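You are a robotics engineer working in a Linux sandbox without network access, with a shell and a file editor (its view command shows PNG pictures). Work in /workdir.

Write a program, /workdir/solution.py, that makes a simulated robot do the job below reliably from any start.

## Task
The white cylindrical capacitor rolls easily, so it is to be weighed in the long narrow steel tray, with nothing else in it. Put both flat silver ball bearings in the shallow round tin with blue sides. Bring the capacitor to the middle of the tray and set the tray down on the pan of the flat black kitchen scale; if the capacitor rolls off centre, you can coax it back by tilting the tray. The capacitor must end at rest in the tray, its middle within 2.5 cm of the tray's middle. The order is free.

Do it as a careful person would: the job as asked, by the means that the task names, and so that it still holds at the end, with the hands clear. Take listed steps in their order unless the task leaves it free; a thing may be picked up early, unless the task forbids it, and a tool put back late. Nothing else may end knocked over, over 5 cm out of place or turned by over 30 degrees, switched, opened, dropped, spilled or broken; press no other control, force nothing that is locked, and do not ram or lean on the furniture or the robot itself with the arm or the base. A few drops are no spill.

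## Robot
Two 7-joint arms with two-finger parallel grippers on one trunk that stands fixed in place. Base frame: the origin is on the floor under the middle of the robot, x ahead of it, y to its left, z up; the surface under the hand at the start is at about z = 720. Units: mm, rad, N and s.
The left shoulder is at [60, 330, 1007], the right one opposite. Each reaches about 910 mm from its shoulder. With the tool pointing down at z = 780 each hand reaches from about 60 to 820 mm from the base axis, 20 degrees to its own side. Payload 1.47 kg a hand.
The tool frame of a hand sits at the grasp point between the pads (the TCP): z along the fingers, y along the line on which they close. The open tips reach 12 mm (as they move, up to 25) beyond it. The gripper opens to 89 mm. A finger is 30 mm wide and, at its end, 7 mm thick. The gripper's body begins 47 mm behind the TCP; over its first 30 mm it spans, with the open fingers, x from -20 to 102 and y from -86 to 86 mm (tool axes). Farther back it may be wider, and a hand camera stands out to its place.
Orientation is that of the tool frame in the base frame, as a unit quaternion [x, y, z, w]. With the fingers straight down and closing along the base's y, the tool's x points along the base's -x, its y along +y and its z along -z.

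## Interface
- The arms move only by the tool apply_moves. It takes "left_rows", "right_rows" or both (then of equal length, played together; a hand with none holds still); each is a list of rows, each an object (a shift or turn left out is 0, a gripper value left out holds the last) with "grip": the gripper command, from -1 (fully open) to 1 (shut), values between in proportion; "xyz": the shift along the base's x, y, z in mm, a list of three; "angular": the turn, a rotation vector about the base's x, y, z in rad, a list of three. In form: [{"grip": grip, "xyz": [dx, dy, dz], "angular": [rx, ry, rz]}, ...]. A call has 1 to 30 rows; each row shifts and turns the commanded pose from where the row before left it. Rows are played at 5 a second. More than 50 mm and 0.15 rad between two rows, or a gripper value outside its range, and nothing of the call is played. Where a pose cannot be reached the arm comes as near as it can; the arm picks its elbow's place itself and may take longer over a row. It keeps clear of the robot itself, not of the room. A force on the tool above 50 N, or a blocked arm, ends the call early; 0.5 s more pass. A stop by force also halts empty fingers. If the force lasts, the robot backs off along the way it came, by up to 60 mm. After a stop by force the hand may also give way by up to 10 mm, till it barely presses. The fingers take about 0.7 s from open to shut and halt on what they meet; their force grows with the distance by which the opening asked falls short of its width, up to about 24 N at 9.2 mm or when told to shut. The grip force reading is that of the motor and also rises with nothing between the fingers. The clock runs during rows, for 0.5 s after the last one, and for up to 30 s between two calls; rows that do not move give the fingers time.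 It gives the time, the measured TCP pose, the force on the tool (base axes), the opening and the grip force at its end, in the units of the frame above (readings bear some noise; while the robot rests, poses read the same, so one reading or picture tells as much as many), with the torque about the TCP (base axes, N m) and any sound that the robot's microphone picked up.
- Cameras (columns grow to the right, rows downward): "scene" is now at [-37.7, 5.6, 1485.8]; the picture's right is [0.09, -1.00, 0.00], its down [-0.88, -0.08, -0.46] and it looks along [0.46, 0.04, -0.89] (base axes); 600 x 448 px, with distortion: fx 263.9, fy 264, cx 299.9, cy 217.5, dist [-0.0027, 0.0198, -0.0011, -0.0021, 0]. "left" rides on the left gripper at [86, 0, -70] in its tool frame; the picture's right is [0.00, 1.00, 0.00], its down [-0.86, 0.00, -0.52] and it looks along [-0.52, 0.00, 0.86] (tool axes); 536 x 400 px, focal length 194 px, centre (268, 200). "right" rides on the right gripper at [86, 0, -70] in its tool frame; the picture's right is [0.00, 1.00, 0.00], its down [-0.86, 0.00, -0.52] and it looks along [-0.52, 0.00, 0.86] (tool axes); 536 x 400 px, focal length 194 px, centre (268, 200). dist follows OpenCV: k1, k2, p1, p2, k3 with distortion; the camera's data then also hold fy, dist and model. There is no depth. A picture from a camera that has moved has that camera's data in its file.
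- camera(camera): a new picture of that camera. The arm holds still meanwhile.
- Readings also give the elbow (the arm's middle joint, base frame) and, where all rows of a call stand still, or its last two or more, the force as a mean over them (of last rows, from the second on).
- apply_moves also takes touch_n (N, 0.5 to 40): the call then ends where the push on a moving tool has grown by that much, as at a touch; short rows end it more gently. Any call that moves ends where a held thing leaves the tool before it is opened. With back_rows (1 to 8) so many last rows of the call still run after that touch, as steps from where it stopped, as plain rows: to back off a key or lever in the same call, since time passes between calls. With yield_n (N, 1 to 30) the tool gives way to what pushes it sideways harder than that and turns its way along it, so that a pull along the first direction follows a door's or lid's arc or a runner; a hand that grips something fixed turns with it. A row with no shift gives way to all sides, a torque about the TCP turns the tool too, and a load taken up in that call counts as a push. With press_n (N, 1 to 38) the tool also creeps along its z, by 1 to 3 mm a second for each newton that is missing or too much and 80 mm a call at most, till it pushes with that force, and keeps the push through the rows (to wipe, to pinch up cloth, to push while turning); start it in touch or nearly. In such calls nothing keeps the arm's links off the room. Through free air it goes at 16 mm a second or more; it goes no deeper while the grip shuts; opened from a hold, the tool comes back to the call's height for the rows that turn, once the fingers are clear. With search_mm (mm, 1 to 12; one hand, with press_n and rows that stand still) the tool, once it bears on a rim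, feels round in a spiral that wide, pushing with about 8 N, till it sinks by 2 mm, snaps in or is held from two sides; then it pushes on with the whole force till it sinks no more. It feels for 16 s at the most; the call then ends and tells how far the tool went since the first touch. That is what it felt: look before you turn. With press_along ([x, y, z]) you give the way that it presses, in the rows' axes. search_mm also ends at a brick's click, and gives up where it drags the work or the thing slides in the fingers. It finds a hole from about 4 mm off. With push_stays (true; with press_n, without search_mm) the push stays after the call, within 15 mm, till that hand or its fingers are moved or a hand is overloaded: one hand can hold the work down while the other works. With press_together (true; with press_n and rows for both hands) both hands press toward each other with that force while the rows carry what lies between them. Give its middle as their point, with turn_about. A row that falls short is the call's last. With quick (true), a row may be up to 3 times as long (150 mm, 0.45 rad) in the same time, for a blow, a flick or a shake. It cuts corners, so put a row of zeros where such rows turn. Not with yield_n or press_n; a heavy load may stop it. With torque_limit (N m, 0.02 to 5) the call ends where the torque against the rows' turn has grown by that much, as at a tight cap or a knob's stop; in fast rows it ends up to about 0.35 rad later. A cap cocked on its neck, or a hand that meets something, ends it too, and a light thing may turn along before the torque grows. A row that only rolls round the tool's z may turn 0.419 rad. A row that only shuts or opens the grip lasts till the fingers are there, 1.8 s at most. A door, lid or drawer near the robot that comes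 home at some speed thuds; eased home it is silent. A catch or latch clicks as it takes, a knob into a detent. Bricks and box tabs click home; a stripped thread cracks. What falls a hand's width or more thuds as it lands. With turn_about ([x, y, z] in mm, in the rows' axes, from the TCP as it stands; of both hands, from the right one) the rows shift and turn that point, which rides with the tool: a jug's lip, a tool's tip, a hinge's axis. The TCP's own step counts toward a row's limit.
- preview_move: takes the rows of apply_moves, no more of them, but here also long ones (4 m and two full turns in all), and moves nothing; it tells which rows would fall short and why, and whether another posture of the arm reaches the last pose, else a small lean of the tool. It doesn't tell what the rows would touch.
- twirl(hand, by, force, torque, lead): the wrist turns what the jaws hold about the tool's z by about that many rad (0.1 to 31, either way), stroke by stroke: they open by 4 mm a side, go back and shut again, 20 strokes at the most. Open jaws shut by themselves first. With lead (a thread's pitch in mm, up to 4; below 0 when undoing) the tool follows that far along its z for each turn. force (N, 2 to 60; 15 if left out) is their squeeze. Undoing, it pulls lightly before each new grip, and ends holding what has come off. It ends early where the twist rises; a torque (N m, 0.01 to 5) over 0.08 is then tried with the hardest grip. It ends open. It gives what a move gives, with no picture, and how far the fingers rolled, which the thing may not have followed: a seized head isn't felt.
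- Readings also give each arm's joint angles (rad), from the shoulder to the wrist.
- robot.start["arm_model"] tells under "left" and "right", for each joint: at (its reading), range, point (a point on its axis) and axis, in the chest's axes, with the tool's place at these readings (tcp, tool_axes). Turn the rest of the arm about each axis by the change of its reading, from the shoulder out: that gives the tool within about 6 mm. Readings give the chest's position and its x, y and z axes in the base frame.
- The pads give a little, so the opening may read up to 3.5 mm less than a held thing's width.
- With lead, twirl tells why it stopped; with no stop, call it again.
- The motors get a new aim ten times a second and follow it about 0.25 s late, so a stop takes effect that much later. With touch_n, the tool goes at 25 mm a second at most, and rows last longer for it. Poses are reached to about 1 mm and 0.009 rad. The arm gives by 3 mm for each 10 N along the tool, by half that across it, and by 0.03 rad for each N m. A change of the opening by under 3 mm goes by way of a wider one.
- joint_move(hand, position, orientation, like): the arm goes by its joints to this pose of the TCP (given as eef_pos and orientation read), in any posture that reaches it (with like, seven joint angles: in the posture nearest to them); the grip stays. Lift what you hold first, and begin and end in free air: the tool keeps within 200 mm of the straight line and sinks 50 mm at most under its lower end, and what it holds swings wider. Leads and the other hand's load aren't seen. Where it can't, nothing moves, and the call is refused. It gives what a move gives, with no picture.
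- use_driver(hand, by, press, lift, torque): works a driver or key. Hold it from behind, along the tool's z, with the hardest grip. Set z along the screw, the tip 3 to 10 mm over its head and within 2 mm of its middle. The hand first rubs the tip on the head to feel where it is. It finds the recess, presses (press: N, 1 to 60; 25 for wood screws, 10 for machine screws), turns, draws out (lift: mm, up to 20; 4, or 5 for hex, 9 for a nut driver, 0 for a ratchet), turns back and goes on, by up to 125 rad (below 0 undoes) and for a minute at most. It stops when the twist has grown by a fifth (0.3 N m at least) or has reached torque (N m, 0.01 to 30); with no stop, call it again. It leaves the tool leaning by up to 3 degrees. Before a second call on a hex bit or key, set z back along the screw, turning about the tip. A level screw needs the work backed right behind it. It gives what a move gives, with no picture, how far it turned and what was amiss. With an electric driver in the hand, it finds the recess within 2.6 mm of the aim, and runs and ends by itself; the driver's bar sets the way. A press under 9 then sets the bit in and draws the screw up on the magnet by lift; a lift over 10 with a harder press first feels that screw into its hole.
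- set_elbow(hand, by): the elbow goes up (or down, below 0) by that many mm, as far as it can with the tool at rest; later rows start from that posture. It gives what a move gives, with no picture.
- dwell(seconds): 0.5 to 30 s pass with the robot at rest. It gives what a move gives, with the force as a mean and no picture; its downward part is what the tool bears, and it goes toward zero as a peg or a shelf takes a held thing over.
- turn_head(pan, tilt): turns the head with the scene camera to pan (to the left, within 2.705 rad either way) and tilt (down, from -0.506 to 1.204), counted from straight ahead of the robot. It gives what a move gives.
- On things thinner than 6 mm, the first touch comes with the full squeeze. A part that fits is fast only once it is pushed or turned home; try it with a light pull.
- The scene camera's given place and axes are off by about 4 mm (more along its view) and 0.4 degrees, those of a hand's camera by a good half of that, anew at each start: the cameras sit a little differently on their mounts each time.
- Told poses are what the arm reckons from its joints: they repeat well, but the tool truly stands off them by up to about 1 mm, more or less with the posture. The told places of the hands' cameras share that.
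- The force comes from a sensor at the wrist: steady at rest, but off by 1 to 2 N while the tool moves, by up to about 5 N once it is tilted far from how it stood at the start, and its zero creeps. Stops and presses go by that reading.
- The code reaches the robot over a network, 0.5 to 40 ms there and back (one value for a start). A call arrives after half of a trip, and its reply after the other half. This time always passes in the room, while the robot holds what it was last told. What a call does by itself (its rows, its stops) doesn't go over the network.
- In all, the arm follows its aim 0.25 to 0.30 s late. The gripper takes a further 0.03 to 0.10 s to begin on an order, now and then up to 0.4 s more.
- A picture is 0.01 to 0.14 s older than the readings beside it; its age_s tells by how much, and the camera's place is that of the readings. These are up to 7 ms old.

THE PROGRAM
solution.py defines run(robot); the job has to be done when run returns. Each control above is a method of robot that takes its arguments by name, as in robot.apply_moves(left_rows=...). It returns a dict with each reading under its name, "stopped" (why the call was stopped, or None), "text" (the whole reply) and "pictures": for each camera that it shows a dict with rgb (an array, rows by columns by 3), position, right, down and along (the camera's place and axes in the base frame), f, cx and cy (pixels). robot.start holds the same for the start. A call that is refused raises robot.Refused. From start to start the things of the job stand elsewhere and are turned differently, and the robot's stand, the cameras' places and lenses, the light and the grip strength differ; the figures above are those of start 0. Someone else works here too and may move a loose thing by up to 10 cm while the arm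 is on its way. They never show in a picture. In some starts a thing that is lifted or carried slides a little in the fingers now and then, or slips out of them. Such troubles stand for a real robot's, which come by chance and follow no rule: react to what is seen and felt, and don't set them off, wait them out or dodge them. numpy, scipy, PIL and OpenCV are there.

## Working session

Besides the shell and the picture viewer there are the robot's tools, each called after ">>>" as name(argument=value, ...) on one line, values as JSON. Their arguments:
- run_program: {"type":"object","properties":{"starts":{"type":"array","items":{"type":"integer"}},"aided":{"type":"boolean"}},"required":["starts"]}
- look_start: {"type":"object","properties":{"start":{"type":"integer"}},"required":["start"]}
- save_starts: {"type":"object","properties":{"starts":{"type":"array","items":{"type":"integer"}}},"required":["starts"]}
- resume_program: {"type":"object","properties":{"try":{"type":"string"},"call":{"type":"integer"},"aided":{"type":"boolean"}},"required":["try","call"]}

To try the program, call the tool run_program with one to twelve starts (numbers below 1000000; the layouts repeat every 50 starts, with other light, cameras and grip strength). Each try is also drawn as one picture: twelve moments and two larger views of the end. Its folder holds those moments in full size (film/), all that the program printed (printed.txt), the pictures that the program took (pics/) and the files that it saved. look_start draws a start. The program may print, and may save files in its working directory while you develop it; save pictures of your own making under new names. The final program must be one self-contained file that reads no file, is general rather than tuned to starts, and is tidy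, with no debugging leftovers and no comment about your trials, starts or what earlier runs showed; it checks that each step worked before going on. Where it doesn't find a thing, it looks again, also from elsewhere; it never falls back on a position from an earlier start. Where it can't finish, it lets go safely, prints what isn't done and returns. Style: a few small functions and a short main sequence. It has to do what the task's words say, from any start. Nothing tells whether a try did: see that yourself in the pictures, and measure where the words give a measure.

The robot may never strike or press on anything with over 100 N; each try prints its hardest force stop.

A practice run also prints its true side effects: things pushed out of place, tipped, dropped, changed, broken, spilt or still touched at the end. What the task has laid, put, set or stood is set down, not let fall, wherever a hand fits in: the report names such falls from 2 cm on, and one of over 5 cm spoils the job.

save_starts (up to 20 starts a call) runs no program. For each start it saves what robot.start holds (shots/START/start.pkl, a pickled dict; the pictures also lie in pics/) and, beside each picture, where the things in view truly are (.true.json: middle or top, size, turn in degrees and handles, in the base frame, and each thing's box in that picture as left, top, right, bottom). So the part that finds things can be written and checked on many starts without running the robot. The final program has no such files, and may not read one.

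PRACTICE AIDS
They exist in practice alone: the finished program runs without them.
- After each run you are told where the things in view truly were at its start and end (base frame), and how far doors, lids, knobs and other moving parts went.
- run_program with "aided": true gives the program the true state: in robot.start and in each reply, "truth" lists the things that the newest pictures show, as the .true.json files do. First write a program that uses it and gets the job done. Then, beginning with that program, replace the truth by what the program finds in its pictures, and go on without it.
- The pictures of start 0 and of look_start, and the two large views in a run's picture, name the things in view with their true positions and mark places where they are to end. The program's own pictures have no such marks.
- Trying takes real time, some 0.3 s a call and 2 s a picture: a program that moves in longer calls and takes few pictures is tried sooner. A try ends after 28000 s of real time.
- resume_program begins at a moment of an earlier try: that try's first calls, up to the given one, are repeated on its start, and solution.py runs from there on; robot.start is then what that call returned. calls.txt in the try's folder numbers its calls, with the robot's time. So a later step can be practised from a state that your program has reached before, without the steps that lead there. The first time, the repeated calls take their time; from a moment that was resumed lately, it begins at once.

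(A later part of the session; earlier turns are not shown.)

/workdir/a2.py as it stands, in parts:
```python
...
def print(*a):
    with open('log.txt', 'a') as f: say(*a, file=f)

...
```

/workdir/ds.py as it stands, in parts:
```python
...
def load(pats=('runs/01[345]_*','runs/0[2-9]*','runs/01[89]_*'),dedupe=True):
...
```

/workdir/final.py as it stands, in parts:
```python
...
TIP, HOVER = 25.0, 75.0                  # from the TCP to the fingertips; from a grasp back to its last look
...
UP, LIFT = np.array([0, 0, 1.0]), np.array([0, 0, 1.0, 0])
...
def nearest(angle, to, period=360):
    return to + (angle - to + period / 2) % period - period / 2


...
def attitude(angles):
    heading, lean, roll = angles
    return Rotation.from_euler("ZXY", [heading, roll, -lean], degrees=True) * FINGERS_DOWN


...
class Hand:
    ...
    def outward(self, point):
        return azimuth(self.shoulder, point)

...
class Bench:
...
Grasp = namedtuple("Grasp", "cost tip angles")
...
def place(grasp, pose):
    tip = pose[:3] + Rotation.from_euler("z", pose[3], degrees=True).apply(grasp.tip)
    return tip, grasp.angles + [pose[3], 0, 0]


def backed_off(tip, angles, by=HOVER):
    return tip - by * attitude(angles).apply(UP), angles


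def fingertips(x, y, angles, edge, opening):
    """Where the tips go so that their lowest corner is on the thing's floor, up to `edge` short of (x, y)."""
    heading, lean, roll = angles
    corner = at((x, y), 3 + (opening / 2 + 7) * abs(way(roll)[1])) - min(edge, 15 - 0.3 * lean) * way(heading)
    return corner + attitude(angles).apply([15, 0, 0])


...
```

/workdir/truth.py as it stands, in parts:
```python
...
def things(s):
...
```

```bash
cd /workdir && md5sum final.py solution.py && sed -n 1,360p final.py
```

```text
2af0cf0fe9c5263f9f15e69f0b87b22f  final.py
2af0cf0fe9c5263f9f15e69f0b87b22f  solution.py
"""Put both ball bearings in the tin, and stand the tray on the scale with the capacitor in its middle.

Lengths are in mm, angles in degrees. A thing's pose is [x, y, height of its support, yaw]. A hand is placed by
its fingertips and by (heading, lean, roll): its camera lies toward the heading and its fingers lean that way.
"""
from collections import namedtuple
from contextlib import suppress
from itertools import product

import cv2
import numpy as np
from scipy.optimize import least_squares
from scipy.spatial.transform import Rotation

TABLE, PAN, CLEAR = 720.0, 738.0, 815.0  # heights: table top, scale pan, free air
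TIP, HOVER = 25.0, 75.0                  # from the TCP to the fingertips; from a grasp back to its last look
ROUNDS, ATTEMPTS = 3, 10                 # times through the job; goes at one step in a round
ELBOW_UP = [0, 0.5, 0, 1.5, 0, 1.0, 0]   # joint angles, rad
FINGERS_DOWN = Rotation.from_euler("x", np.pi)
UP, LIFT = np.array([0, 0, 1.0]), np.array([0, 0, 1.0, 0])
# Spots from which the hand cameras cover the table.
SCAN = [(740, 50), (700, -220), (520, 120), (720, 230), (480, -120), (480, 330), (680, -420)]


class Trouble(Exception):
    """A step went wrong; the hands let go and it is tried afresh."""


# ---------------------------------------------------------------- geometry

def way(angle):
    return np.array([np.cos(np.radians(angle)), np.sin(np.radians(angle)), 0.0])


def azimuth(a, b):
    return np.degrees(np.arctan2(b[1] - a[1], b[0] - a[0]))


def nearest(angle, to, period=360):
    return to + (angle - to + period / 2) % period - period / 2


def gap(a, b):
    return np.hypot(a[0] - b[0], a[1] - b[1])


def at(point, *rest):
    return np.array([point[0], point[1], *rest], float)


def local(points, pose):
    """Coordinates along and across a thing."""
    return (points[..., :2] - pose[:2]) @ way(pose[3])[:2], (points[..., :2] - pose[:2]) @ way(pose[3] + 90)[:2]


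def outside(u, v, a, b, r=0):
    """Signed distance from a rectangle with half sides a, b and corner radius r."""
    du, dv = abs(u) - a + r, abs(v) - b + r
    return np.hypot(np.maximum(du, 0), np.maximum(dv, 0)) + np.minimum(np.maximum(du, dv), 0) - r


def attitude(angles):
    heading, lean, roll = angles
    return Rotation.from_euler("ZXY", [heading, roll, -lean], degrees=True) * FINGERS_DOWN


# ---------------------------------------------------------------- seeing

def line(distance, width=1.0):
    return np.exp(-(distance / width) ** 2 / 2)


def patch(*box):
    return np.clip(0.5 - outside(*box), 0, 1)


# How a thing looks from above: bright and dark marks by height over its support; u runs along it, v across.
# The tray has a tall wall at its -u end and only a low lip at the other; the scale's origin is its pan's middle.
Looks = namedtuple("Looks", "radius grain contrast yaw_step least_score marks")
LOOKS = {
    "tray": Looks(145, 2.5, 0.06, 2, 0.35, {
        14: lambda u, v: line(abs(v) - 44) * (abs(u) < 130) + line(u + 129) * (abs(v) < 44),
        8: lambda u, v: -line(u + 128, 1.5) * (abs(v) < 43),
        4: lambda u, v: line(u - 129) * (abs(v) < 43)}),
    "scale": Looks(155, 4, 0.1, 5, 0.32, {
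        18: lambda u, v: (patch(u - 104, v, 12.5, 31) + patch(u + 72, v, 3, 22) + patch(u - 106, v - 55, 7, 7, 7)
                          - 0.3 * patch(u - 18, v, 109, 85, 18))}),
    "tin": Looks(47, 2.5, 0.06, 0, 0.38, {22: lambda u, v: line(np.hypot(u, v) - 40.2)}),
    "bearing": Looks(22, 2.5, 0.08, 0, 0.42, {
        13: lambda u, v: line(np.hypot(u, v) - 16, 1.3) + line(np.hypot(u, v) - 9, 1.3)}),
    "capacitor": Looks(45, 4, 0.1, 4, 0.42, {14.5: lambda u, v: patch(u, v, 27, 12.5, 3)}),
}
OUTLINES = {"tray": (129, 44), "scale": (127, 85), "tin": (40, 40, 40), "bearing": (17, 17, 17), "capacitor": (30, 12)}


def top_view(pic, centre, half, res=1.0):
    """The level square round `centre` as from straight above, and which of its pixels are in sight."""
    rows, cols = np.indices(pic["rgb"].shape[:2])
    aside, finger = abs(cols - pic["cx"]), 0.8 * pic["opening"]
    gripper = (rows > 338) | (rows > 212) & (aside > finger - 8) & (aside < finger + 0.65 * (rows - 182))
    lens = np.array([[pic["f"], 0, pic["cx"]], [0, pic["f"], pic["cy"]], [0, 0, 1]])
    plane = np.c_[[res, 0, 0], [0, res, 0], centre - [half * res, half * res, 0] - pic["position"]]
    warp, size = lens @ pic["axes"] @ plane, (2 * half + 1, 2 * half + 1)
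    rgb = cv2.warpPerspective(np.float32(pic["rgb"]), warp, size, borderMode=cv2.BORDER_REPLICATE,
                              flags=cv2.WARP_INVERSE_MAP | cv2.INTER_LINEAR)
    return rgb, cv2.warpPerspective(np.uint8(~gripper), warp, size, flags=cv2.WARP_INVERSE_MAP) > 0


def relief(image, grain):
    image = np.float32(image)
    return cv2.GaussianBlur(image, (0, 0), 0.6) - cv2.GaussianBlur(image, (0, 0), grain)


def match(pic, looks, near, reach, turns, res=0.5, count=1):
    """The best (score, pose) of a thing's marks, up to `reach` from the pose `near` and turned by one of `turns`."""
    half, steps = int(looks.radius / res), int(reach / res)
    grid = np.dstack(np.meshgrid(*[np.arange(-half, half + 1) * res] * 2))
    scores, weights = np.zeros((len(turns), 2 * steps + 1, 2 * steps + 1), np.float32), np.zeros(len(turns))
    for height, marks in looks.marks.items():
        rgb, seen = top_view(pic, at(near, near[2] + height), half + steps, res)
        image = seen * np.tanh(relief(np.log(rgb.mean(2) + 15), looks.grain / res) / looks.contrast)
        for i, turn in enumerate(turns):
            pattern = relief(marks(*local(grid, at((0, 0), 0, near[3] + turn))), looks.grain / res)
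            scores[i] += cv2.matchTemplate(image, pattern, cv2.TM_CCORR)
            weights[i] += abs(pattern).sum()
    scores /= weights[:, None, None]
    best, found = scores.max(0), []
    for _ in range(count):
        _, score, _, (col, row) = cv2.minMaxLoc(best)
        found.append((score, near + [res * (col - steps), res * (row - steps), 0, turns[scores[:, row, col].argmax()]]))
        cv2.circle(best, (col, row), int(20 / res), -1, -1)
    return found


def white_rods(pic, near, reach):
    """Poses of the white blobs that have the capacitor's size at several levels of brightness."""
    half = int(reach + 45)
    rgb, seen = top_view(pic, at(near, near[2] + 14.5), half)
    white, rods = np.where(seen, cv2.medianBlur(rgb.min(2), 5), 255), []
    for level in np.geomspace(60, 245, 24):
        blobs = cv2.morphologyEx(np.uint8(white > level), cv2.MORPH_OPEN, np.ones((7, 7), np.uint8))
        for outline in cv2.findContours(blobs, cv2.RETR_EXTERNAL, cv2.CHAIN_APPROX_SIMPLE)[0]:
            middle, (a, b), yaw = cv2.minAreaRect(outline)
            if 45 < max(a, b) < 75 and 12 < min(a, b) < 36 and cv2.contourArea(outline) > 0.72 * a * b:
                rods.append(at(near[:2] + middle - half, near[2], yaw + 90 * (b > a)))
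    groups = [[other for other in rods if gap(other, rod) < 10] for rod in rods]
    return np.unique([group[1] for group in groups if len(group) > 2], axis=0)


def has_blue_side(pic, pose):
    rgb, seen = top_view(pic, at(pose, TABLE + 11), 48)
    blue = (rgb[..., 2] - rgb[..., 0]) / (rgb[..., 2] + rgb[..., 0] + 20)
    wall = abs(np.hypot(*np.mgrid[-48:49, -48:49]) - 41) < 7
    return np.sum(seen & wall & (blue > np.median(blue) + 0.15)) > 80


def find(pic, name, near, reach, swing=20, supports=None, ease=1.0):
    """Poses of the things of that name round the pose `near`, the most certain first."""
    looks, found = LOOKS[name], []
    turns = np.arange(-swing, swing + 1, looks.yaw_step) if looks.yaw_step else [0]
    fine = np.linspace(-0.75, 0.75, 7) * looks.yaw_step if looks.yaw_step else [0]
    res, count = (1.5, 1) if looks.yaw_step else (1.0, 4)
    for start in [at(near, support, near[3]) for support in ([near[2]] if supports is None else supports)]:
        if name == "capacitor":
            found += [match(pic, looks, rough, 5, fine)[0] for rough in white_rods(pic, start, reach)]
        else:
            coarse = match(pic, looks, start, reach, turns, res, count)
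            found += [match(pic, looks, rough, 3, fine)[0] for _, rough in coarse]
    return [pose for score, pose in sorted(found, key=lambda f: -f[0]) if score > ease * looks.least_score]


def remounted(pic, mount):
    """The picture with its camera shifted by mount[:3] and turned by mount[3:], in the camera's own axes."""
    turn = Rotation.from_rotvec(mount[3:], degrees=True).as_matrix()
    return dict(pic, position=pic["position"] + mount[:3] @ pic["axes"], axes=turn.T @ pic["axes"])


# ---------------------------------------------------------------- moving

class Hand:
    def __init__(self, robot, side, sign):
        self.robot, self.side, self.reply, self.mount = robot, side, robot.start, np.zeros(6)
        self.shoulder, self.rest = np.array([60, 330 * sign, 1007.0]), np.array([590, 400 * sign, 960.0])
        self.missed = []
        self.tip, self.angles = self.measured(-180 * sign)

    def read(self, name):
        return self.reply[f"{self.side}_{name}"]

    def measured(self, about):
        turn = Rotation.from_quat(self.read("orientation"))
        heading, roll, pitch = (turn * FINGERS_DOWN).as_euler("ZXY", degrees=True)
        return self.read("eef_pos") + turn.apply([0, 0, TIP]), np.array([nearest(heading, about), -pitch, roll])

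    def holds(self):
        return self.read("opening") > 1 and self.read("finger_force") > 8

    def outward(self, point):
        return azimuth(self.shoulder, point)

    def reaches(self, tip, angles):
        """Whether the arm is long enough for this, and the wrist has room to turn so."""
        axis = attitude(angles).apply(UP)
        wrist = tip - (247 + TIP) * axis - self.shoulder
        along = wrist @ axis
        return (np.hypot(np.sqrt(wrist @ wrist - along ** 2) - 76, along) < 635
                and abs(angles[0] - self.outward(tip)) < 140)

    def rows(self, path):
        """The rows of apply_moves for a list of (tip, angles)."""
        poses = [(tip - attitude(a).apply([0, 0, TIP]), attitude(a)) for tip, a in [(self.tip, self.angles)] + path]
        return [{"xyz": (q - p).tolist(), "angular": (after * before.inv()).as_rotvec().tolist()}
                for (p, before), (q, after) in zip(poses, poses[1:])]

    def settle(self, reply, tip, angles):
        """Takes in where the hand got to, so that the next rows make up for what it fell short."""
        self.reply = reply
        got_tip, got_angles = self.measured((self.angles[0] + angles[0]) / 2)
        share = 1 if reply["stopped"] or np.linalg.norm(got_tip - tip) > 3 else 0.4
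        self.tip, self.angles = tip + share * (got_tip - tip), angles + share * (got_angles - angles)

    def move(self, tip, angles=None, step=30, touch=None):
        angles = self.angles if angles is None else np.array(angles, float)
        count = int(max(np.linalg.norm(tip - self.tip) / step, abs(angles - self.angles).sum() / 6.5)) + 2
        path = zip(np.linspace(self.tip, tip, count), np.linspace(self.angles, angles, count))
        return play({self: list(path)[1:]}, touch)

    def rise(self):
        if self.tip[2] < CLEAR - 5:
            self.move(at(self.tip, CLEAR), step=15)

    def park(self):
        """Goes aside, by the joints for most of the way so that the elbow comes back on top."""
        if np.linalg.norm(self.tip - self.rest) > 10:
            self.rise()
            self.move(at(0.7 * self.tip + 0.3 * self.rest, max(self.tip[2], CLEAR + 90)))
            try:
                reply = self.robot.joint_move(hand=self.side, position=(self.rest + TIP * UP).tolist(),
                                              orientation=FINGERS_DOWN.as_quat().tolist(), like=ELBOW_UP)
                self.settle(reply, self.rest, np.zeros(3))
            except self.robot.Refused:
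                self.move(self.rest, (0, 0, 0))

    def travel(self, tip, angles):
        """Close to the trunk the shoulder swings round and would end at its stop, so such a posture is undone first."""
        _, raised, twisted, *_ = self.read("joint angles")
        if (raised < 0.1 or abs(twisted) > 0.9) and gap(tip, self.tip) > 100:
            self.park()
        self.rise()
        self.move(tip, angles)

    def look(self):
        pic = self.robot.camera(camera=self.side)["pictures"][self.side]
        axes = np.array([pic["right"], pic["down"], pic["along"]])
        return remounted(dict(pic, axes=axes, opening=self.read("opening")), self.mount)

    def view(self, spot, height, heading):
        """A picture from as nearly above the spot as the arm reaches."""
        angles, tip = (heading, 25, 0), at(spot, TABLE + height) - (55 + 0.15 * height) * way(heading)
        for _ in range(20):
            if not self.reaches(tip, angles):
                tip -= 15 * way(self.outward(tip))
        self.travel(tip, angles)
        return self.look()


def play(paths, touch=None):
    """Leads each hand along its list of (tip, angles); tells whether a touch of `touch` N ended that."""
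    robot, options = next(iter(paths)).robot, {"touch_n": touch} if touch else {}
    for first in range(0, max(map(len, paths.values())), 30):
        part = {hand: path[first:first + 30] for hand, path in paths.items()}
        reply = robot.apply_moves(**{f"{hand.side}_rows": hand.rows(path) for hand, path in part.items()}, **options)
        for hand, path in part.items():
            hand.settle(reply, *path[-1])
        if reply["stopped"] and "as much as was asked" in reply["stopped"]:
            return True
        if reply["stopped"]:
            raise Trouble(reply["stopped"])
    return False


def grip(hands, opening):
    row = {"grip": float(np.clip(1 - opening / 44.4, -1, 1))}
    reply = next(iter(hands)).robot.apply_moves(**{f"{hand.side}_rows": [row] for hand in hands})
    for hand in hands:
        hand.reply = reply


# ---------------------------------------------------------------- keeping track of the things

class Bench:
    def __init__(self, robot):
        self.robot, self.known, self.doubted, self.nudges = robot, {}, None, 0
        self.hands = self.left, self.right = Hand(robot, "left", 1), Hand(robot, "right", -1)

    def make_way(self, *working):
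        for hand in self.hands:
            if hand not in working:
                hand.park()

    def view(self, spot, height, heading=None):
        hand = self.left if spot[1] > -110 else self.right
        self.make_way(hand)
        outward = hand.outward(spot)
        self.picture = hand.view(spot, height, outward if heading is None else nearest(heading, outward, 180))
        return self.picture

    def search(self, name, near=None, fits=lambda pose: True):
        """Looks from above the pose `near`, then again from elsewhere, then all over the table."""
        supports = (TABLE, (TABLE + PAN) / 2, PAN) if name == "tray" else None
        yaw, swing = self.known.get(name, np.zeros(4))[3], 180 if name == "scale" else 90
        for height, turn in () if near is None else ((140, 90), (190, 50)):
            pic = self.view(near, height, near[3] + turn if name in ("tray", "capacitor") else None)
            if found := list(filter(fits, find(pic, name, near, 140, supports=supports))):
                return found
        pictures, found = [], []
        for spot in SCAN:
            pictures.append(self.view(spot, 240))
            poses = find(self.picture, name, at(spot, TABLE, yaw), 260, swing, supports and supports[::2])
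            found += filter(fits, poses)
            if sure := [pose for pose in found if name != "tin" or any(has_blue_side(pic, pose) for pic in pictures)]:
                return sure
        raise Trouble(f"the {name} is nowhere to be seen")

    def locate(self, name):
        """The thing's pose, from a picture that was taken above it."""
        for _ in range(4):
            before = self.known.get(name)
            pose = self.known[name] = self.search(name, before)[0]
            if before is not None and gap(pose, before) < 25:
                return pose
        raise Trouble(f"the {name} is not seen twice in one place")

    def confirm(self, hands, name, pose):
        """Checks from close by that the thing still lies there, unless a fresh search has just led back to it."""
        seen = [other for hand in hands for other in find(hand.look(), name, pose, 25, 6, pose[2] + [0, -3, 3], 0.7)
                if gap(other, pose) < 7]
        if seen:
            return at(seen[0], *pose[2:])
        doubted, self.doubted = self.doubted, pose
        if doubted is None or gap(doubted, pose) > 4:
            raise Trouble(f"the {name} is no longer where it was")
        return pose

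    def obstacles(self, *names):
        return [(name, self.known[name]) for name in names if name in self.known]

    def capacitor_in_view(self):
        return [("capacitor", pose) for pose in find(self.picture, "capacitor", self.known["tray"], 130)[:1]]


def calibrate(hand, marks):
    """Finds how the camera really sits, by making the bearings keep their places from view to view."""
    middle = np.mean(marks, axis=0)[:3]
    outward = hand.outward(middle)
    pictures = [hand.view(middle + aside * way(outward + 90), height, outward + turn)
                for aside, height, turn in ((0, 110, -85), (-130, 110, 0), (0, 230, 0), (130, 110, 0), (0, 110, 85))]
    sightings = [(i, pic, at(pose, TABLE + 13) - pic["position"]) for pic in pictures
                 for i, mark in enumerate(marks) for pose in find(pic, "bearing", mark, 14)[:1]]
```

```bash
cd /workdir && sed -n 360,720p final.py; cat dbg.py
```

```text
    def misfit(x):
        errors = [x[:3] / 4, x[3:6] / 0.5, x[6:] / 30]
        for i, pic, ray in sightings:
            true = remounted(pic, x[:6])
            ray = pic["axes"] @ ray @ true["axes"]
            spot = true["position"] + ray * (TABLE + 13 - true["position"][2]) / ray[2]
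            errors.append(spot[:2] - marks[i][:2] - x[6 + 2 * i:8 + 2 * i])
        return np.concatenate(errors)

    hand.mount = hand.mount + least_squares(misfit, np.zeros(6 + 2 * len(marks)), loss="soft_l1").x[:6]
    return pictures


# ---------------------------------------------------------------- grasping

# A grasp in the thing's own frame. A plan is a dict that gives each hand that takes part its grasp.
Grasp = namedtuple("Grasp", "cost tip angles")
# How far the fingers open, the width that they shut on, and how high over the thing's floor they do so.
Pinch = namedtuple("Pinch", "opening width clearance")
WALL, RING, ROD_SIDES, ROD_ENDS = Pinch(20, 2.5, 1), Pinch(47, 34.5, 1), Pinch(40, 25, 1), Pinch(72, 52, 9)


def place(grasp, pose):
    tip = pose[:3] + Rotation.from_euler("z", pose[3], degrees=True).apply(grasp.tip)
    return tip, grasp.angles + [pose[3], 0, 0]


def backed_off(tip, angles, by=HOVER):
    return tip - by * attitude(angles).apply(UP), angles


def fingertips(x, y, angles, edge, opening):
    """Where the tips go so that their lowest corner is on the thing's floor, up to `edge` short of (x, y)."""
    heading, lean, roll = angles
    corner = at((x, y), 3 + (opening / 2 + 7) * abs(way(roll)[1])) - min(edge, 15 - 0.3 * lean) * way(heading)
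    return corner + attitude(angles).apply([15, 0, 0])


def crowding(tip, heading, opening, obstacles):
    """By how much the open fingers lack room, staying on the tip's side of each obstacle's outline."""
    outline = [(x, 3.5) for x in range(-15, 16, 5)] + [(-8, 10), (8, 10)]
    points = np.array([tip] + [tip + x * way(heading) + side * (opening / 2 + y) * way(heading + 90)
                               for x, y in outline for side in (1, -1)])
    rooms = [outside(*local(points, pose), *OUTLINES[name]) for name, pose in obstacles]
    return sum(max(0, 6 - min(np.sign(room[0]) * room[1:])) for room in rooms)


def best_grasp(hand, spots, poses, opening, obstacles, rolls=(0,), edge=15):
    """The least awkward grasp at one of the spots (x, y, heading, cost) that is in reach at all the poses."""
    options = []
    for (x, y, heading, cost), roll in product(spots, rolls):
        heading = nearest(heading, hand.outward(poses[0]) - poses[0][3])
        for lean in range(0, 34, 3):
            angles = np.array([heading, lean, roll], float)
            grasp = Grasp(cost, fingertips(x, y, angles, edge, opening), angles)
            ends = [place(grasp, pose) for pose in poses]
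            if all(hand.reaches(*end) and hand.reaches(*backed_off(*end)) for end in ends):
                tip, facing = ends[0][0], ends[0][1][0]
                cost += lean + 2 * abs(roll) + abs(facing - hand.outward(tip)) / 20
                cost += 20 * sum(gap(tip, old) < 15 and abs(facing - was[0]) < 20 for old, was in hand.missed)
                options.append(grasp._replace(cost=cost + 10 * crowding(tip, facing, opening, obstacles)))
                break
    return min(options, key=lambda grasp: grasp.cost, default=None)


def best_plan(plans):
    feasible = [plan for plan in plans if all(plan.values())]
    return min(feasible, key=lambda plan: sum(grasp.cost for grasp in plan.values()), default=None)


def approach(bench, plan, name, pose, opening):
    """Brings the hands over the thing and looks again; a small thing's pose is better from there."""
    bench.make_way(*plan)
    grip(plan, opening)
    for hand, grasp in plan.items():
        hand.travel(*backed_off(*place(grasp, pose)))
    seen = bench.confirm(plan, name, pose)
    return pose if name == "tray" else seen


def seize(bench, plan, name, pose, pinch):
    """Feels down to the thing's floor, shuts the fingers, checks by its width what they hold, and gives its pose."""
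    pose = approach(bench, plan, name, pose, pinch.opening)
    for hand, grasp in plan.items():
        tip, angles = place(grasp, pose)
        hand.move(at(tip, min(hand.tip[2], tip[2] + 35)), angles, step=15)
        hand.move(tip - (pose[2] - TABLE + 12) * UP, angles, step=3, touch=3.5)
        hand.move(hand.tip + pinch.clearance * UP)
    grip(plan, 0)
    if not all(hand.holds() and abs(hand.read("opening") - pinch.width) < 4 for hand in plan):
        for hand, grasp in plan.items():
            hand.missed.append(place(grasp, pose))
        raise Trouble(f"the fingers shut on {[hand.read('opening') for hand in plan]} mm, not on {pinch.width}")
    return pose


def shift(plan, start, end, step=10, touch=None):
    """Carries the held thing between two poses: smoothly, or slowly until it touches."""
    lags = {hand: np.array([hand.tip, hand.angles]) - place(grasp, start) for hand, grasp in plan.items()}
    turn = abs(end[3] - start[3]) + max(abs(lag[1]).sum() for lag in lags.values())
    shares = np.linspace(0, 1, int(max(np.linalg.norm((end - start)[:3]) / step, turn / min(step / 2, 5))) + 4)[1:]
    shares = shares if touch else (1 - np.cos(np.pi * shares)) / 2
    paths = {hand: [tuple(place(plan[hand], start + s * (end - start)) + (1 - s) * lag) for s in shares]
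             for hand, lag in lags.items()}
    play(paths, touch)
    if not all(hand.holds() for hand in plan):
        raise Trouble("the fingers lost their hold")
    return end


def release(hands):
    grip(hands, max(hand.read("opening") for hand in hands) + 5.5)
    play({hand: [backed_off(hand.tip, hand.angles, by) for by in (2, 6, 12, 20, 30, 42, 55)] for hand in hands})


def set_down(plan, above, force):
    shift(plan, above, at(above, TABLE - 4, above[3]), step=2, touch=force)
    release(plan)


def let_go(bench):
    """Lowers whatever is still held until it rests, and gets the hands clear."""
    holding = [hand for hand in bench.hands if hand.holds()]
    for hand in holding:
        with suppress(Trouble):
            hand.move(at(hand.tip, TABLE), step=2, touch=4)
    for hand in holding:
        with suppress(Trouble):
            release([hand])


# ---------------------------------------------------------------- the tray

def staging(bench):
    """A pose of the tray beside the scale, clear of the tin, in which both hands reach it well."""
    tray, scale, tin = (bench.known[name] for name in ("tray", "scale", "tin"))
    poses = [at(scale[:2] + (x, 290), TABLE, nearest(scale[3] + 90, tray[3], 180)) for x in range(-20, 90, 10)]
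    return next((pose for pose in poses if outside(*local(tin, pose), *OUTLINES["tray"]) > 60), poses[-1])


def slide_tray(bench, contents):
    """Draws the tray to its staging pose with one hand, by a long wall."""
    tray, goal = bench.locate("tray"), staging(bench)
    spots = [(x, y, heading, abs(x) / 5 + gap(tray[:3] + y * way(tray[3] + 90), (0, 0)) / 10)
             for x in (-50, 0, 50) for y in (44, -44) for heading in (0, 180)]
    obstacles = contents + bench.obstacles("tin")
    plan = best_plan({hand: best_grasp(hand, spots, [tray, goal], WALL.opening, obstacles, range(-9, 10, 3))}
                     for hand in bench.hands)
    if not plan:
        raise Trouble("the tray is out of reach")
    seize(bench, plan, "tray", tray, WALL)
    bench.known["tray"] = goal
    (hand, grasp), = plan.items()
    height = tray[2] + hand.tip[2] - place(grasp, tray)[0][2]  # as felt, since it may lean on the scale
    set_down(plan, shift(plan, at(tray, height, tray[3]), at(goal, height, goal[3]), step=7), 4)


def plan_carry(bench, tray, goal):
    """One hand pinches the tall end wall, the other a long wall near the open end, so that the tray stays level."""
    at_end, at_side = bench.hands[::-1] if way(tray[3])[1] > 0 else bench.hands
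    ends = [(-129, y, heading, abs(y) / 2) for y in (-15, 0, 15) for heading in (90, -90)]
    sides = [(x, y, heading, (110 - x) / 5) for x in (70, 90, 110) for y in (44, -44) for heading in (0, 180)]
    obstacles = bench.obstacles("tin", "capacitor") + bench.obstacles("scale") * int(tray[2] == TABLE)
    return {hand: best_grasp(hand, spots, [tray, goal], WALL.opening, obstacles, (-3, 0, 3))
            for hand, spots in ((at_side, sides), (at_end, ends))}


def carry_tray(bench, tray, scale):
    """Lifts the tray across the pan with both hands; if that is awkward from where it lies, draws it nearer."""
    options = []
    for skew in (0, 10, 20):
        goal = at(scale, PAN, nearest(scale[3] + 90, tray[3], 180) + skew)
        if plan := best_plan([plan_carry(bench, tray, goal)]):
            options.append((max(grasp.cost for grasp in plan.values()) + skew / 2, goal, plan))
    cost, goal, plan = min(options, key=lambda option: option[0], default=(np.inf, None, None))
    if not plan or cost > 30 and tray[2] == TABLE and gap(tray, staging(bench)) > 15:
        return slide_tray(bench, bench.obstacles("capacitor"))
    seize(bench, plan, "tray", tray, WALL)
    height = (tray[2] + PAN) / 2 + 24
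    above = shift(plan, tray, at(tray, height, tray[3]), step=3.5)
    for stage in np.linspace(above, at(goal, height, goal[3]), int(gap(tray, goal) / 20) + 2)[1:]:
        above = bench.known["tray"] = shift(plan, above, stage, step=8)  # short, lest a lost end shove the scale
    set_down(plan, above, 5)


# ---------------------------------------------------------------- the bearings

OVER_TIN, UPPER_BEARING, LOWER_BEARING = TABLE + 55, TABLE + 17.5, TABLE + 8.5  # fingertip heights for a nudge


def nudge(bench, hand, toward, height):
    """Pushes a bearing against the tin's wall with the shut fingers, as two lie flat only wall to wall."""
    tin, direction = bench.known["tin"], way(toward)
    bench.nudges += 1
    bench.make_way(hand)
    grip([hand], 0)
    hand.travel(at(tin, OVER_TIN) - 18 * direction, (nearest(toward + 90, hand.outward(tin), 180), 0, 0))
    if not hand.move(at(tin, height) - 18 * direction, step=4, touch=3):
        hand.move(at(tin, height) - 2.5 * direction, step=2)
        hand.move(at(tin, height + 2) - 9 * direction, step=3)
    hand.move(at(hand.tip, OVER_TIN), step=8)


def lay_in_tin(bench, plan, above, inside):
    """Sets the held bearing down off the tin's middle, across from the one that is `inside` already."""
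    (hand, grasp), tin = *plan.items(), bench.known["tin"]
    outward = hand.outward(tin)
    across = nearest(azimuth(tin, inside[0]), outward) if inside else outward + 80
    yaw = np.clip(across, outward - 130, outward + 130) - grasp.angles[0]
    before = shift(plan, above, at(tin[:3] - 60 * way(yaw + grasp.angles[0]), above[2], yaw), step=14)
    try:
        tin = bench.known["tin"] = bench.confirm(plan, "tin", tin)
    except Trouble:
        shift(plan, before, above, step=14)  # to be let go where it lay, not on whatever is here now
        raise
    upright = np.minimum(grasp.angles, [np.inf, 9, 0])
    plan = {hand: Grasp(0, fingertips(0, 0, upright, 8, RING.opening), upright)}
    set_down(plan, shift(plan, before, at(tin[:3] - 11 * way(across), above[2], yaw), step=8), 2.5)
    if inside:
        nudge(bench, hand, across + 180, UPPER_BEARING)


def move_bearing(bench, tin, inside):
    """Takes one loose bearing to the tin; if it is out of reach, draws the tray nearer."""
    loose = bench.search("bearing", bench.locate("tray"), lambda pose: gap(pose, tin) > 26)
    contents = [("bearing", pose) for pose in loose] + bench.capacitor_in_view()
    obstacles = contents[1:] + bench.obstacles("tray", "tin", "scale")
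    bearing, spots = at(loose[0], loose[0][2], 0), [(0, 0, heading, 0) for heading in range(0, 360, 15)]
    plan = best_plan({hand: best_grasp(hand, spots, [bearing], RING.opening, obstacles, edge=8)}
                     for hand in bench.hands if hand.reaches(at(tin, TABLE + 50), (hand.outward(tin), 0, 0)))
    if not plan:
        return slide_tray(bench, contents)
    bearing = seize(bench, plan, "bearing", bearing, RING)
    lay_in_tin(bench, plan, shift(plan, bearing, bearing + 31 * LIFT, step=6), inside)


# ---------------------------------------------------------------- the capacitor

def find_capacitor(bench):
    """The capacitor's pose; the scale's display is as pale and nearly as large, so it is left out."""
    scale = bench.known["scale"]
    display = scale + at(104 * way(scale[3]), 0, 0)
    return bench.search("capacitor", bench.known["tray"], lambda pose: outside(*local(pose, display), 15, 30) > 0)[0]


def plan_capacitor(bench, rod, goal, tray):
    """A plan and its pinch: by the capacitor's sides or, where a wall is in the way, by its ends."""
    walls = tray + at(60 * way(tray[3]), 0, 0) * (0 < local(rod, tray)[0] < 129)  # fingers pass over the low lip
    obstacles, options = [("tray", walls)] + bench.obstacles("tin"), []
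    for (heading, cost, pinch), hand in product([(0, 0, ROD_SIDES), (90, 15, ROD_ENDS)], bench.hands):
        spots = [(*(by * way(heading))[:2], heading + flip, cost + abs(by)) for by in (-8, 0, 8) for flip in (0, 180)]
        if grasp := best_grasp(hand, spots, [rod, goal], pinch.opening, obstacles, range(-12, 13, 3)):
            options.append((grasp.cost, ({hand: grasp}, pinch)))
    return min(options, key=lambda option: option[0], default=(0, None))[1]


def move_capacitor(bench, rod, tray):
    """Lays it lengthwise in the tray's middle or, if no hand reaches both places, down for the other hand."""
    in_tray = outside(*local(rod, tray), *OUTLINES["tray"]) < 0
    rod = at(rod, tray[2] if in_tray else TABLE, rod[3])
    for goal in [tray] + [staging(bench)] * int(tray[2] > TABLE):
        goal = at(goal, goal[2], nearest(goal[3], rod[3], 180))
        if choice := plan_capacitor(bench, rod, goal, tray):
            break
    else:
        return slide_tray(bench, bench.obstacles("capacitor"))
    plan, pinch = choice
    rod = seize(bench, plan, "capacitor", rod, pinch)
    height = tray[2] + 6 if in_tray and gap(goal, tray) < 1 else tray[2] + 24
    above = shift(plan, rod, at(rod, height, rod[3]), step=4)
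    set_down(plan, shift(plan, above, at(goal, height, goal[3]), step=8), 2)


# ---------------------------------------------------------------- the job
# Each step looks first. It returns True if its goal holds; else it acts once and is called again.

def survey(bench):
    """Calibrates both hand cameras, finds the large things, and tells the tray's tall end from its open end."""
    bench.make_way()
    marks = bench.search("bearing")[:2]
    for hand in bench.right, bench.left:
        bench.make_way(hand)
        pictures = calibrate(hand, marks)
    tray = bench.locate("tray")
    bench.known["tray"] = max(tray, tray + [0, 0, 0, 180], key=lambda pose: sum(
        match(pic, LOOKS["tray"], pose, 12, [-1, 0, 1])[0][0] for pic in pictures + [bench.picture]))
    bench.locate("tin")
    bench.locate("scale")
    return True


def bearings_in_tin(bench):
    tin = bench.locate("tin")
    inside, flat = ([pose for pose in find(bench.picture, "bearing", tin + 3 * LIFT, 24, ease=ease)
                     if gap(pose, tin) < 26] for ease in (0.7, 1.2))
    if len(inside) > 1:
        if len(flat) > 1 or bench.nudges > 3:
            return True
        nudge(bench, bench.left, azimuth(inside[0], tin), UPPER_BEARING)
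    elif inside and gap(inside[0], tin) < 16 and bench.nudges < 3:
        nudge(bench, bench.left, azimuth(tin, inside[0]), LOWER_BEARING)
    else:
        move_bearing(bench, tin, inside)
    return False


def capacitor_in_middle(bench, within=12):
    tray = bench.locate("tray")
    rod = bench.known["capacitor"] = find_capacitor(bench)
    if gap(rod, tray) < within:
        bench.robot.dwell(seconds=2)
        return gap(rod, find_capacitor(bench)) < 3
    move_capacitor(bench, rod, tray)
    return False


def tray_on_scale(bench):
    scale, tray = bench.locate("scale"), bench.locate("tray")
    if gap(tray, scale) < 15:
        return True
    ends = tray[:3] + np.outer([140, -140], way(tray[3]))
    if tray[2] < PAN and min(outside(*local(ends, scale), *OUTLINES["scale"])) < 0:  # it leans on the scale
        slide_tray(bench, bench.capacitor_in_view())
    elif capacitor_in_middle(bench, within=45):
        carry_tray(bench, bench.known["tray"], scale)
    return False


def work_on(bench, step):
    """Repeats a step until its goal holds; gives the number of the attempt that found it so, or else 0."""
    for attempt in range(1, ATTEMPTS + 1):
        try:
            if step(bench):
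                return attempt
        except (Trouble, bench.robot.Refused) as trouble:
            print(f"{step.__name__}: {trouble}")
            let_go(bench)
    return 0


def run(robot):
    bench = Bench(robot)
    undone = steps = [bearings_in_tin, tray_on_scale, capacitor_in_middle]
    if work_on(bench, survey):
        for _ in range(ROUNDS):  # until a whole round finds nothing left to do
            if not (undone := [step for step in steps if work_on(bench, step) != 1]):
                break
    with suppress(Trouble):
        bench.make_way()
    names = ", ".join(step.__name__.replace("_", " ") for step in undone)
    print(f"Not done, or not checked again: {names}." if undone else "Done.")


# ======== practice only
import pickle, time, traceback
SHOTS, LAST = [], {}
def log(*a):
    with open("log.txt", "a") as f: print(*a, file=f)
def fmt(p): return "[" + ",".join(f"{x:.1f}".rstrip("0").rstrip(".") for x in p) + "]"
NAMES = {"shallow liner tin": "tin", "new fan capacitor": "capacitor", "steel iron tray": "tray", "kitchen scale pan": "scale", "ball bearing": "bearing"}
TRUE, SHOWN, TAG = {}, {}, ["start"]
def _look(self):
    rep = self.robot.camera(camera=self.side); pic = rep["pictures"][self.side]
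    SHOTS.append(dict(pic, tag=TAG[-1], cam=self.side, truth=rep.get("truth"), opening=self.read("opening"), mount=self.mount, tip=self.tip, angles=self.angles))
    new = {}
    for t in rep.get("truth") or []:
        n = NAMES.get(t["name"])
        if n and ("centre" in t or n == "scale"): new.setdefault(n, []).append(np.array(t.get("centre", t.get("top")) + [t["yaw"] if n in ("tray", "capacitor") else 0, t.get("tilt", 0) if n != "capacitor" else 0]))
    ch = {k: v for k, v in new.items() if k not in SHOWN or len(v) == len(SHOWN[k]) and np.abs(np.array(v) - np.array(SHOWN[k])).max() > 2.5}
    if ch: log("      true", len(SHOTS) - 1, {k: " ".join(map(fmt, v)) for k, v in ch.items()})
    SHOWN.update(ch); TRUE.update(new)
    axes = np.array([pic["right"], pic["down"], pic["along"]])
    return remounted(dict(pic, axes=axes, opening=self.read("opening")), self.mount)
Hand.look = _look
def err(name, pose):
    return f" err {min(gap(t, pose) for t in TRUE[name]):.1f}" if name in TRUE else ""
_search = Bench.search
def search(self, name, near=None, fits=lambda p: True):
    TAG.append("search " + name); n = len(SHOTS); r = _search(self, name, near, fits)
    log("    search", name, f"#{n}+{len(SHOTS) - n}", fmt(r[0]) + err(name, r[0])); return r
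Bench.search = search
_confirm = Bench.confirm
def confirm(self, hand, name, pose):
    TAG.append("confirm " + name); r = _confirm(self, hand, name, pose)
    log("    confirm", name, f"#{len(SHOTS) - 1}", "UNSEEN" if r is pose else fmt(r) + err(name, r)); return r
Bench.confirm = confirm
_settle = Hand.settle
def settle(self, reply, tip, angles):
    _settle(self, reply, tip, angles)
    if not reply["stopped"] and np.linalg.norm(self.tip - tip) > 2.5: log("    SHORT", self.side, fmt(tip), fmt(angles), fmt(self.tip - tip), np.round(self.read("joint angles"), 1).tolist(), [l[-90:] for l in reply["text"].split("\n") if "out of reach" in l])
Hand.settle = settle
def traced(name, before=None, after=None):
    f = globals()[name]
    def g(*a, **k):
        TAG.append(name)
        if before: log(before(*a, **k))
        try: r = f(*a, **k)
        except Exception as e:
            if name[0] != "_" and not getattr(e, "told", 0): log("  TROUBLE", name, repr(e)[:110]); e.told = 1
            raise
        if after: log(after(r, *a, **k))
        return r
    g.__name__ = name; globals()[name] = g
for n in ("survey", "bearings_in_tin", "tray_on_scale", "capacitor_in_middle", "slide_tray", "let_go"):
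    traced(n, lambda b, *a, n=n, **k: f"{n} t={max(h.reply['time_s'] for h in b.hands):.0f}")
traced("nudge", lambda b, h, t, z: f"  nudge {h.side} {t:.0f} {z}")
traced("calibrate", None, lambda r, h, m: f"  mount {h.side} {np.round(h.mount, 2)}")
traced("seize", None, lambda pose, bench, plan, *w: "  seize " + "; ".join(f"{h.side} {fmt(g.tip.round())} {fmt(h.angles.round())} cost {g.cost:.0f} dz {h.tip[2] - place(g, pose)[0][2]:.1f} w {h.read('opening')} f {h.read('finger_force')} q {np.round(h.read('joint angles')[:3], 1).tolist()}" for h, g in plan.items()))
traced("release", lambda hs: "  release " + "; ".join(f"{h.side} {fmt(h.tip)} w {h.read('opening')} fz {h.read('wrist_force')[2]}" for h in hs))
_run = run
def run(robot):
    t = time.process_time()
    try: _run(robot)
    finally:
        pickle.dump(SHOTS, open("shots.pkl", "wb")); log("cpu", round(time.process_time() - t), "pictures", len(SHOTS))
```

```bash
cd /workdir && ls; ls -d */ | head -50; ls -d runs/033* tries/033* 2>/dev/null; find . -maxdepth 2 -name "033*"
```

```text
a1.py
a1lib.py
a2.py
base.py
cal.pkl
crop.py
data.py
dbg.py
ds.py
e1.py
e10.py
e11.py
e12.py
e13.py
e14.py
e15.py
e2.py
e3.py
e4.py
e5.py
e6.py
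e7.py
e8.py
e9.py
ev.py
ev2.py
ev3.py
ev4.py
ev5.py
ev6.py
fake.py
final.py
final_v2.py
final_v3.py
kin.py
mont.py
p1.py
pics
rep.py
runs
sh.py
shots
solution.py
start0
t.py
truth.py
v
pics/
runs/
shots/
start0/
v/
runs/033_start30
runs/033_start31
runs/033_start32
runs/033_start33
runs/033_start34
runs/033_start35
runs/033_start36
runs/033_start37
runs/033_start38
runs/033_start39
./runs/033_start33
./runs/033_start36
./runs/033_start34
./runs/033_start30
./runs/033_start37
./runs/033_start35
./runs/033_start38
./runs/033_start32
./runs/033_start31
./runs/033_start39
```

>>> look_start(start=33)

```text
time_s: 0.0
left_eef_pos: [428.3, 175.3, 1060.4]
left_orientation: [0.0, 1.0, 0.0, 0.0]
left_wrist_force: [0.0, 0.0, 0.0]
left_ft_torque: [0.0, 0.0, 0.0]
left_opening: 88.8
left_finger_force: 0.0
left_joint angles: [0.686, -0.279, -0.248, 2.053, -0.07, 1.361, -2.681]
left_elbow: [42.9, 359.9, 1303.2]
right_eef_pos: [459.3, -193.5, 979.4]
right_orientation: [0.0, 1.0, 0.0, 0.0]
right_wrist_force: [0.0, 0.0, 0.0]
right_ft_torque: [0.0, 0.0, 0.0]
right_opening: 88.8
right_finger_force: 0.0
right_joint angles: [1.796, -0.667, -1.211, 2.143, -0.639, 1.326, -2.292]
right_elbow: [144.9, -481.1, 1249.1]
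chest position: [0.1, 0.2, 1007.1]
chest axes: [[1.0, 0.0004, 0.0], [-0.0004, 1.0, 0.0], [0.0, 0.0, 1.0]]
head pan, tilt: [-0.005, 0.674]
pictures: runs/034_start33/pics/000_scene.png, runs/034_start33/pics/000_right.png, runs/034_start33/pics/000_left.png
```

View /workdir/runs/034_start33/pics/000_scene.png

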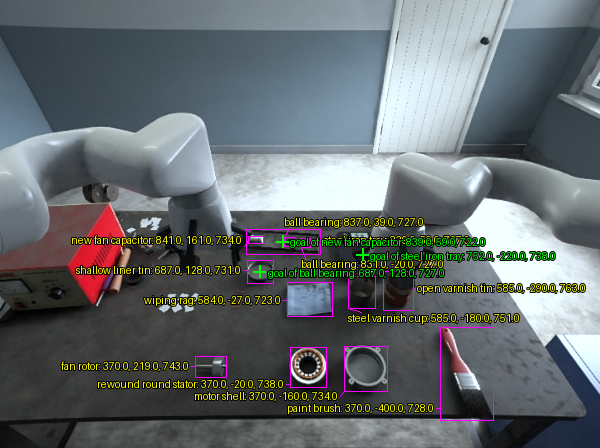

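```bash
cd /workdir && ls shots | tr '\n' ' '; ls runs/033_start33; cat runs/033_start33/printed.txt | sort | uniq -c; cat truth.py | head -40; cat rep.py
```

```text
0 1 10 11 12 13 14 15 16 17 18 19 2 20 21 22 23 24 25 26 27 28 29 3 4 5 6 7 8 9 calls.txt
film
film.png
pics
printed.txt
solution.py
      1 Not done, or not checked again: bearings in tin, tray on scale.
     28 bearings_in_tin: the tray is out of reach
     29 tray_on_scale: the tray is out of reach
import json,pickle,sys,glob
def things(s):
    out=[]
    seen=set()
    for c in ['scene','left','right']:
        for t in json.load(open(f'shots/{s}/pics/000_{c}.true.json'))['things']:
            k=(t['name'],tuple(t.get('centre',t.get('top'))))
            if k not in seen:
                seen.add(k); out.append(t)
    return out
if __name__=='__main__':
  for s in range(30):
    st=pickle.load(open(f'shots/{s}/start.pkl','rb'))
    print('---',s,st['left_eef_pos'],st['right_eef_pos'],st['head pan, tilt'],st['chest position'],st['chest axes'][0])
    for t in sorted(things(s),key=lambda t:t['name']):
        if 'film' in t['name'] or 'wedge' in t['name']: continue
        print('   ',t['name'],t.get('centre',t.get('top')),t.get('size'),t.get('yaw'),t.get('foot_top_z'))
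import sys,glob,re
for d in sorted(glob.glob(f'runs/{sys.argv[1]}_*'),key=lambda x:int(x.split('start')[1])):
    L=open(d+'/log.txt').read().split('\n'); print('==',d[5:],L[-2], 'nudges',sum('  nudge' in l for l in L),'slides',sum(l.startswith('slide') for l in L),'capgrasps',sum('confirm capacitor' in l for l in L))
    seen=set()
    for i,l in enumerate(L):
        m=re.search(r'err ([\d.]+)',l); k=re.search(r'#\d+\+(\d+)',l)
        if 'TROUBLE' in l or 'SHORT' in l or 'UNSEEN' in l or m and float(m[1])>(8 if 'scale' in l else 5.4) or k and int(k[1])>1 and i>14:
            key=re.sub(r'[-\d.]+','',l)[:40]
            if key not in seen or 'TROUBLE' in l and len(seen)<8: print(' ',i,l.strip()[:200]); seen.add(key); seen.add(i)
```

```bash
cd /workdir && cat > r1.py <<'E'
import numpy as np, pickle, importlib, sys
import final as F
from final import *
from truth import things
class R:  # stub
    start=pickle.load(open('shots/0/start.pkl','rb'))
    class Refused(Exception): pass
b=Bench(R)
def wd(hand,tip,angles):
    axis=attitude(angles).apply(UP); w=tip-(247+TIP)*axis-hand.shoulder; a=w@axis
    return np.hypot(np.sqrt(w@w-a*a)-76,a)
# layouts
L=[]
for s in range(30):
    T={t['name']:t for t in things(s)}
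    try:
        tr=T['steel iron tray']; sc=T['kitchen scale pan']; tin=T['shallow liner tin']
        print(s,tr['centre'][:2],tr['yaw'],'scale',sc.get('top',sc.get('centre'))[:2],sc['yaw'],'tin',tin['centre'][:2])
    except KeyError as e: print(s,'missing',e)
tray=np.array([839,59,720,84.])
for yaw in (84,264):
  tray[3]=yaw
  for x in (-110,-50,0,50,110):
    for y in (44,-44):
        best=[]
        for roll in (0,9,18,27):
            m=1e9
            for sg in (1,-1):
              for heading in (0,180):
                for lean in range(0,34,3):
                    h=nearest(heading,b.left.outward(tray)-tray[3])
                    ang=np.array([h,lean,sg*roll],float)
                    g=Grasp(0,fingertips(x,y,ang,15,20),ang); e=place(g,tray)
                    if abs(e[1][0]-b.left.outward(e[0]))<140:
                        m=min(m,max(wd(b.left,*e),wd(b.left,*backed_off(*e))))
            best.append(round(m))
        print(yaw,x,y,best)
  break
E
python3 r1.py
```

```text
0 [735.0, 135.0] 93.0 scale [702.0, -170.0] 90.0 tin [449.0, 164.0]
1 [770.0, 70.0] 90.0 scale [752.0, -220.0] 90.0 tin [669.0, 105.0]
2 [676.0, 46.0] 83.0 scale [702.0, -270.0] 90.0 tin [446.0, 88.0]
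3 [801.0, 89.0] 93.0 scale [752.0, -220.0] 90.0 tin [630.0, 112.0]
4 [773.0, 66.0] 52.0 scale [702.0, -220.0] 90.0 tin [561.0, 91.0]
5 [788.0, 78.0] 147.0 scale [702.0, -220.0] 90.0 tin [557.0, 104.0]
6 [770.0, 120.0] 90.0 scale [752.0, -170.0] 90.0 tin [550.0, 157.0]
7 [674.0, 21.0] 98.0 scale [702.0, -270.0] 90.0 tin [547.0, 38.0]
8 [763.0, 42.0] 112.0 scale [752.0, -220.0] 90.0 tin [489.0, 100.0]
9 [753.0, 72.0] 137.0 scale [702.0, -220.0] 90.0 tin [502.0, 111.0]
10 [671.0, 93.0] 80.0 scale [702.0, -220.0] 90.0 tin [448.0, 155.0]
11 [732.0, 58.0] 93.0 scale [702.0, -220.0] 90.0 tin [447.0, 101.0]
12 [720.0, 120.0] 90.0 scale [702.0, -170.0] 90.0 tin [467.0, 158.0]
13 [783.0, 78.0] 141.0 scale [702.0, -220.0] 90.0 tin [566.0, 97.0]
14 [766.0, 48.0] 110.0 scale [702.0, -220.0] 90.0 tin [475.0, 100.0]
15 [797.0, 107.0] 101.0 scale [752.0, -220.0] 90.0 tin [524.0, 121.0]
16 [799.0, 83.0] 51.0 scale [752.0, -220.0] 90.0 tin [606.0, 106.0]
17 [720.0, 70.0] 90.0 scale [702.0, -220.0] 90.0 tin [468.0, 99.0]
18 [748.0, 115.0] 86.0 scale [702.0, -170.0] 90.0 tin [455.0, 162.0]
19 [720.0, 70.0] 90.0 scale [702.0, -220.0] 90.0 tin [417.0, 91.0]
20 [664.0, 61.0] 95.0 scale [702.0, -220.0] 90.0 tin [450.0, 106.0]
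21 [720.0, 70.0] 90.0 scale [702.0, -220.0] 90.0 tin [600.0, 110.0]
22 [770.0, -9.0] 91.0 scale [702.0, -270.0] 90.0 tin [655.0, 28.0]
23 [682.0, 119.0] 86.0 scale [702.0, -170.0] 90.0 tin [561.0, 157.0]
24 [720.0, 70.0] 90.0 scale [702.0, -220.0] 90.0 tin [592.0, 106.0]
25 [789.0, 3.0] 91.0 scale [702.0, -270.0] 90.0 tin [581.0, 46.0]
26 [792.0, 46.0] 86.0 scale [702.0, -270.0] 90.0 tin [535.0, 60.0]
27 [720.0, 70.0] 90.0 scale [702.0, -220.0] 90.0 tin [516.0, 122.0]
28 [673.0, -18.0] 80.0 scale [702.0, -270.0] 90.0 tin [475.0, 48.0]
29 [720.0, 70.0] 90.0 scale [702.0, -220.0] 90.0 tin [559.0, 99.0]
84 -110 44 [702, 668, 638, 612]
84 -110 -44 [788, 754, 723, 696]
84 -50 44 [691, 657, 625, 597]
84 -50 -44 [778, 744, 711, 682]
84 0 44 [686, 651, 617, 587]
84 0 -44 [774, 738, 703, 673]
84 50 44 [684, 646, 610, 579]
84 50 -44 [772, 734, 698, 666]
84 110 44 [685, 643, 606, 574]
84 110 -44 [773, 731, 694, 661]
```

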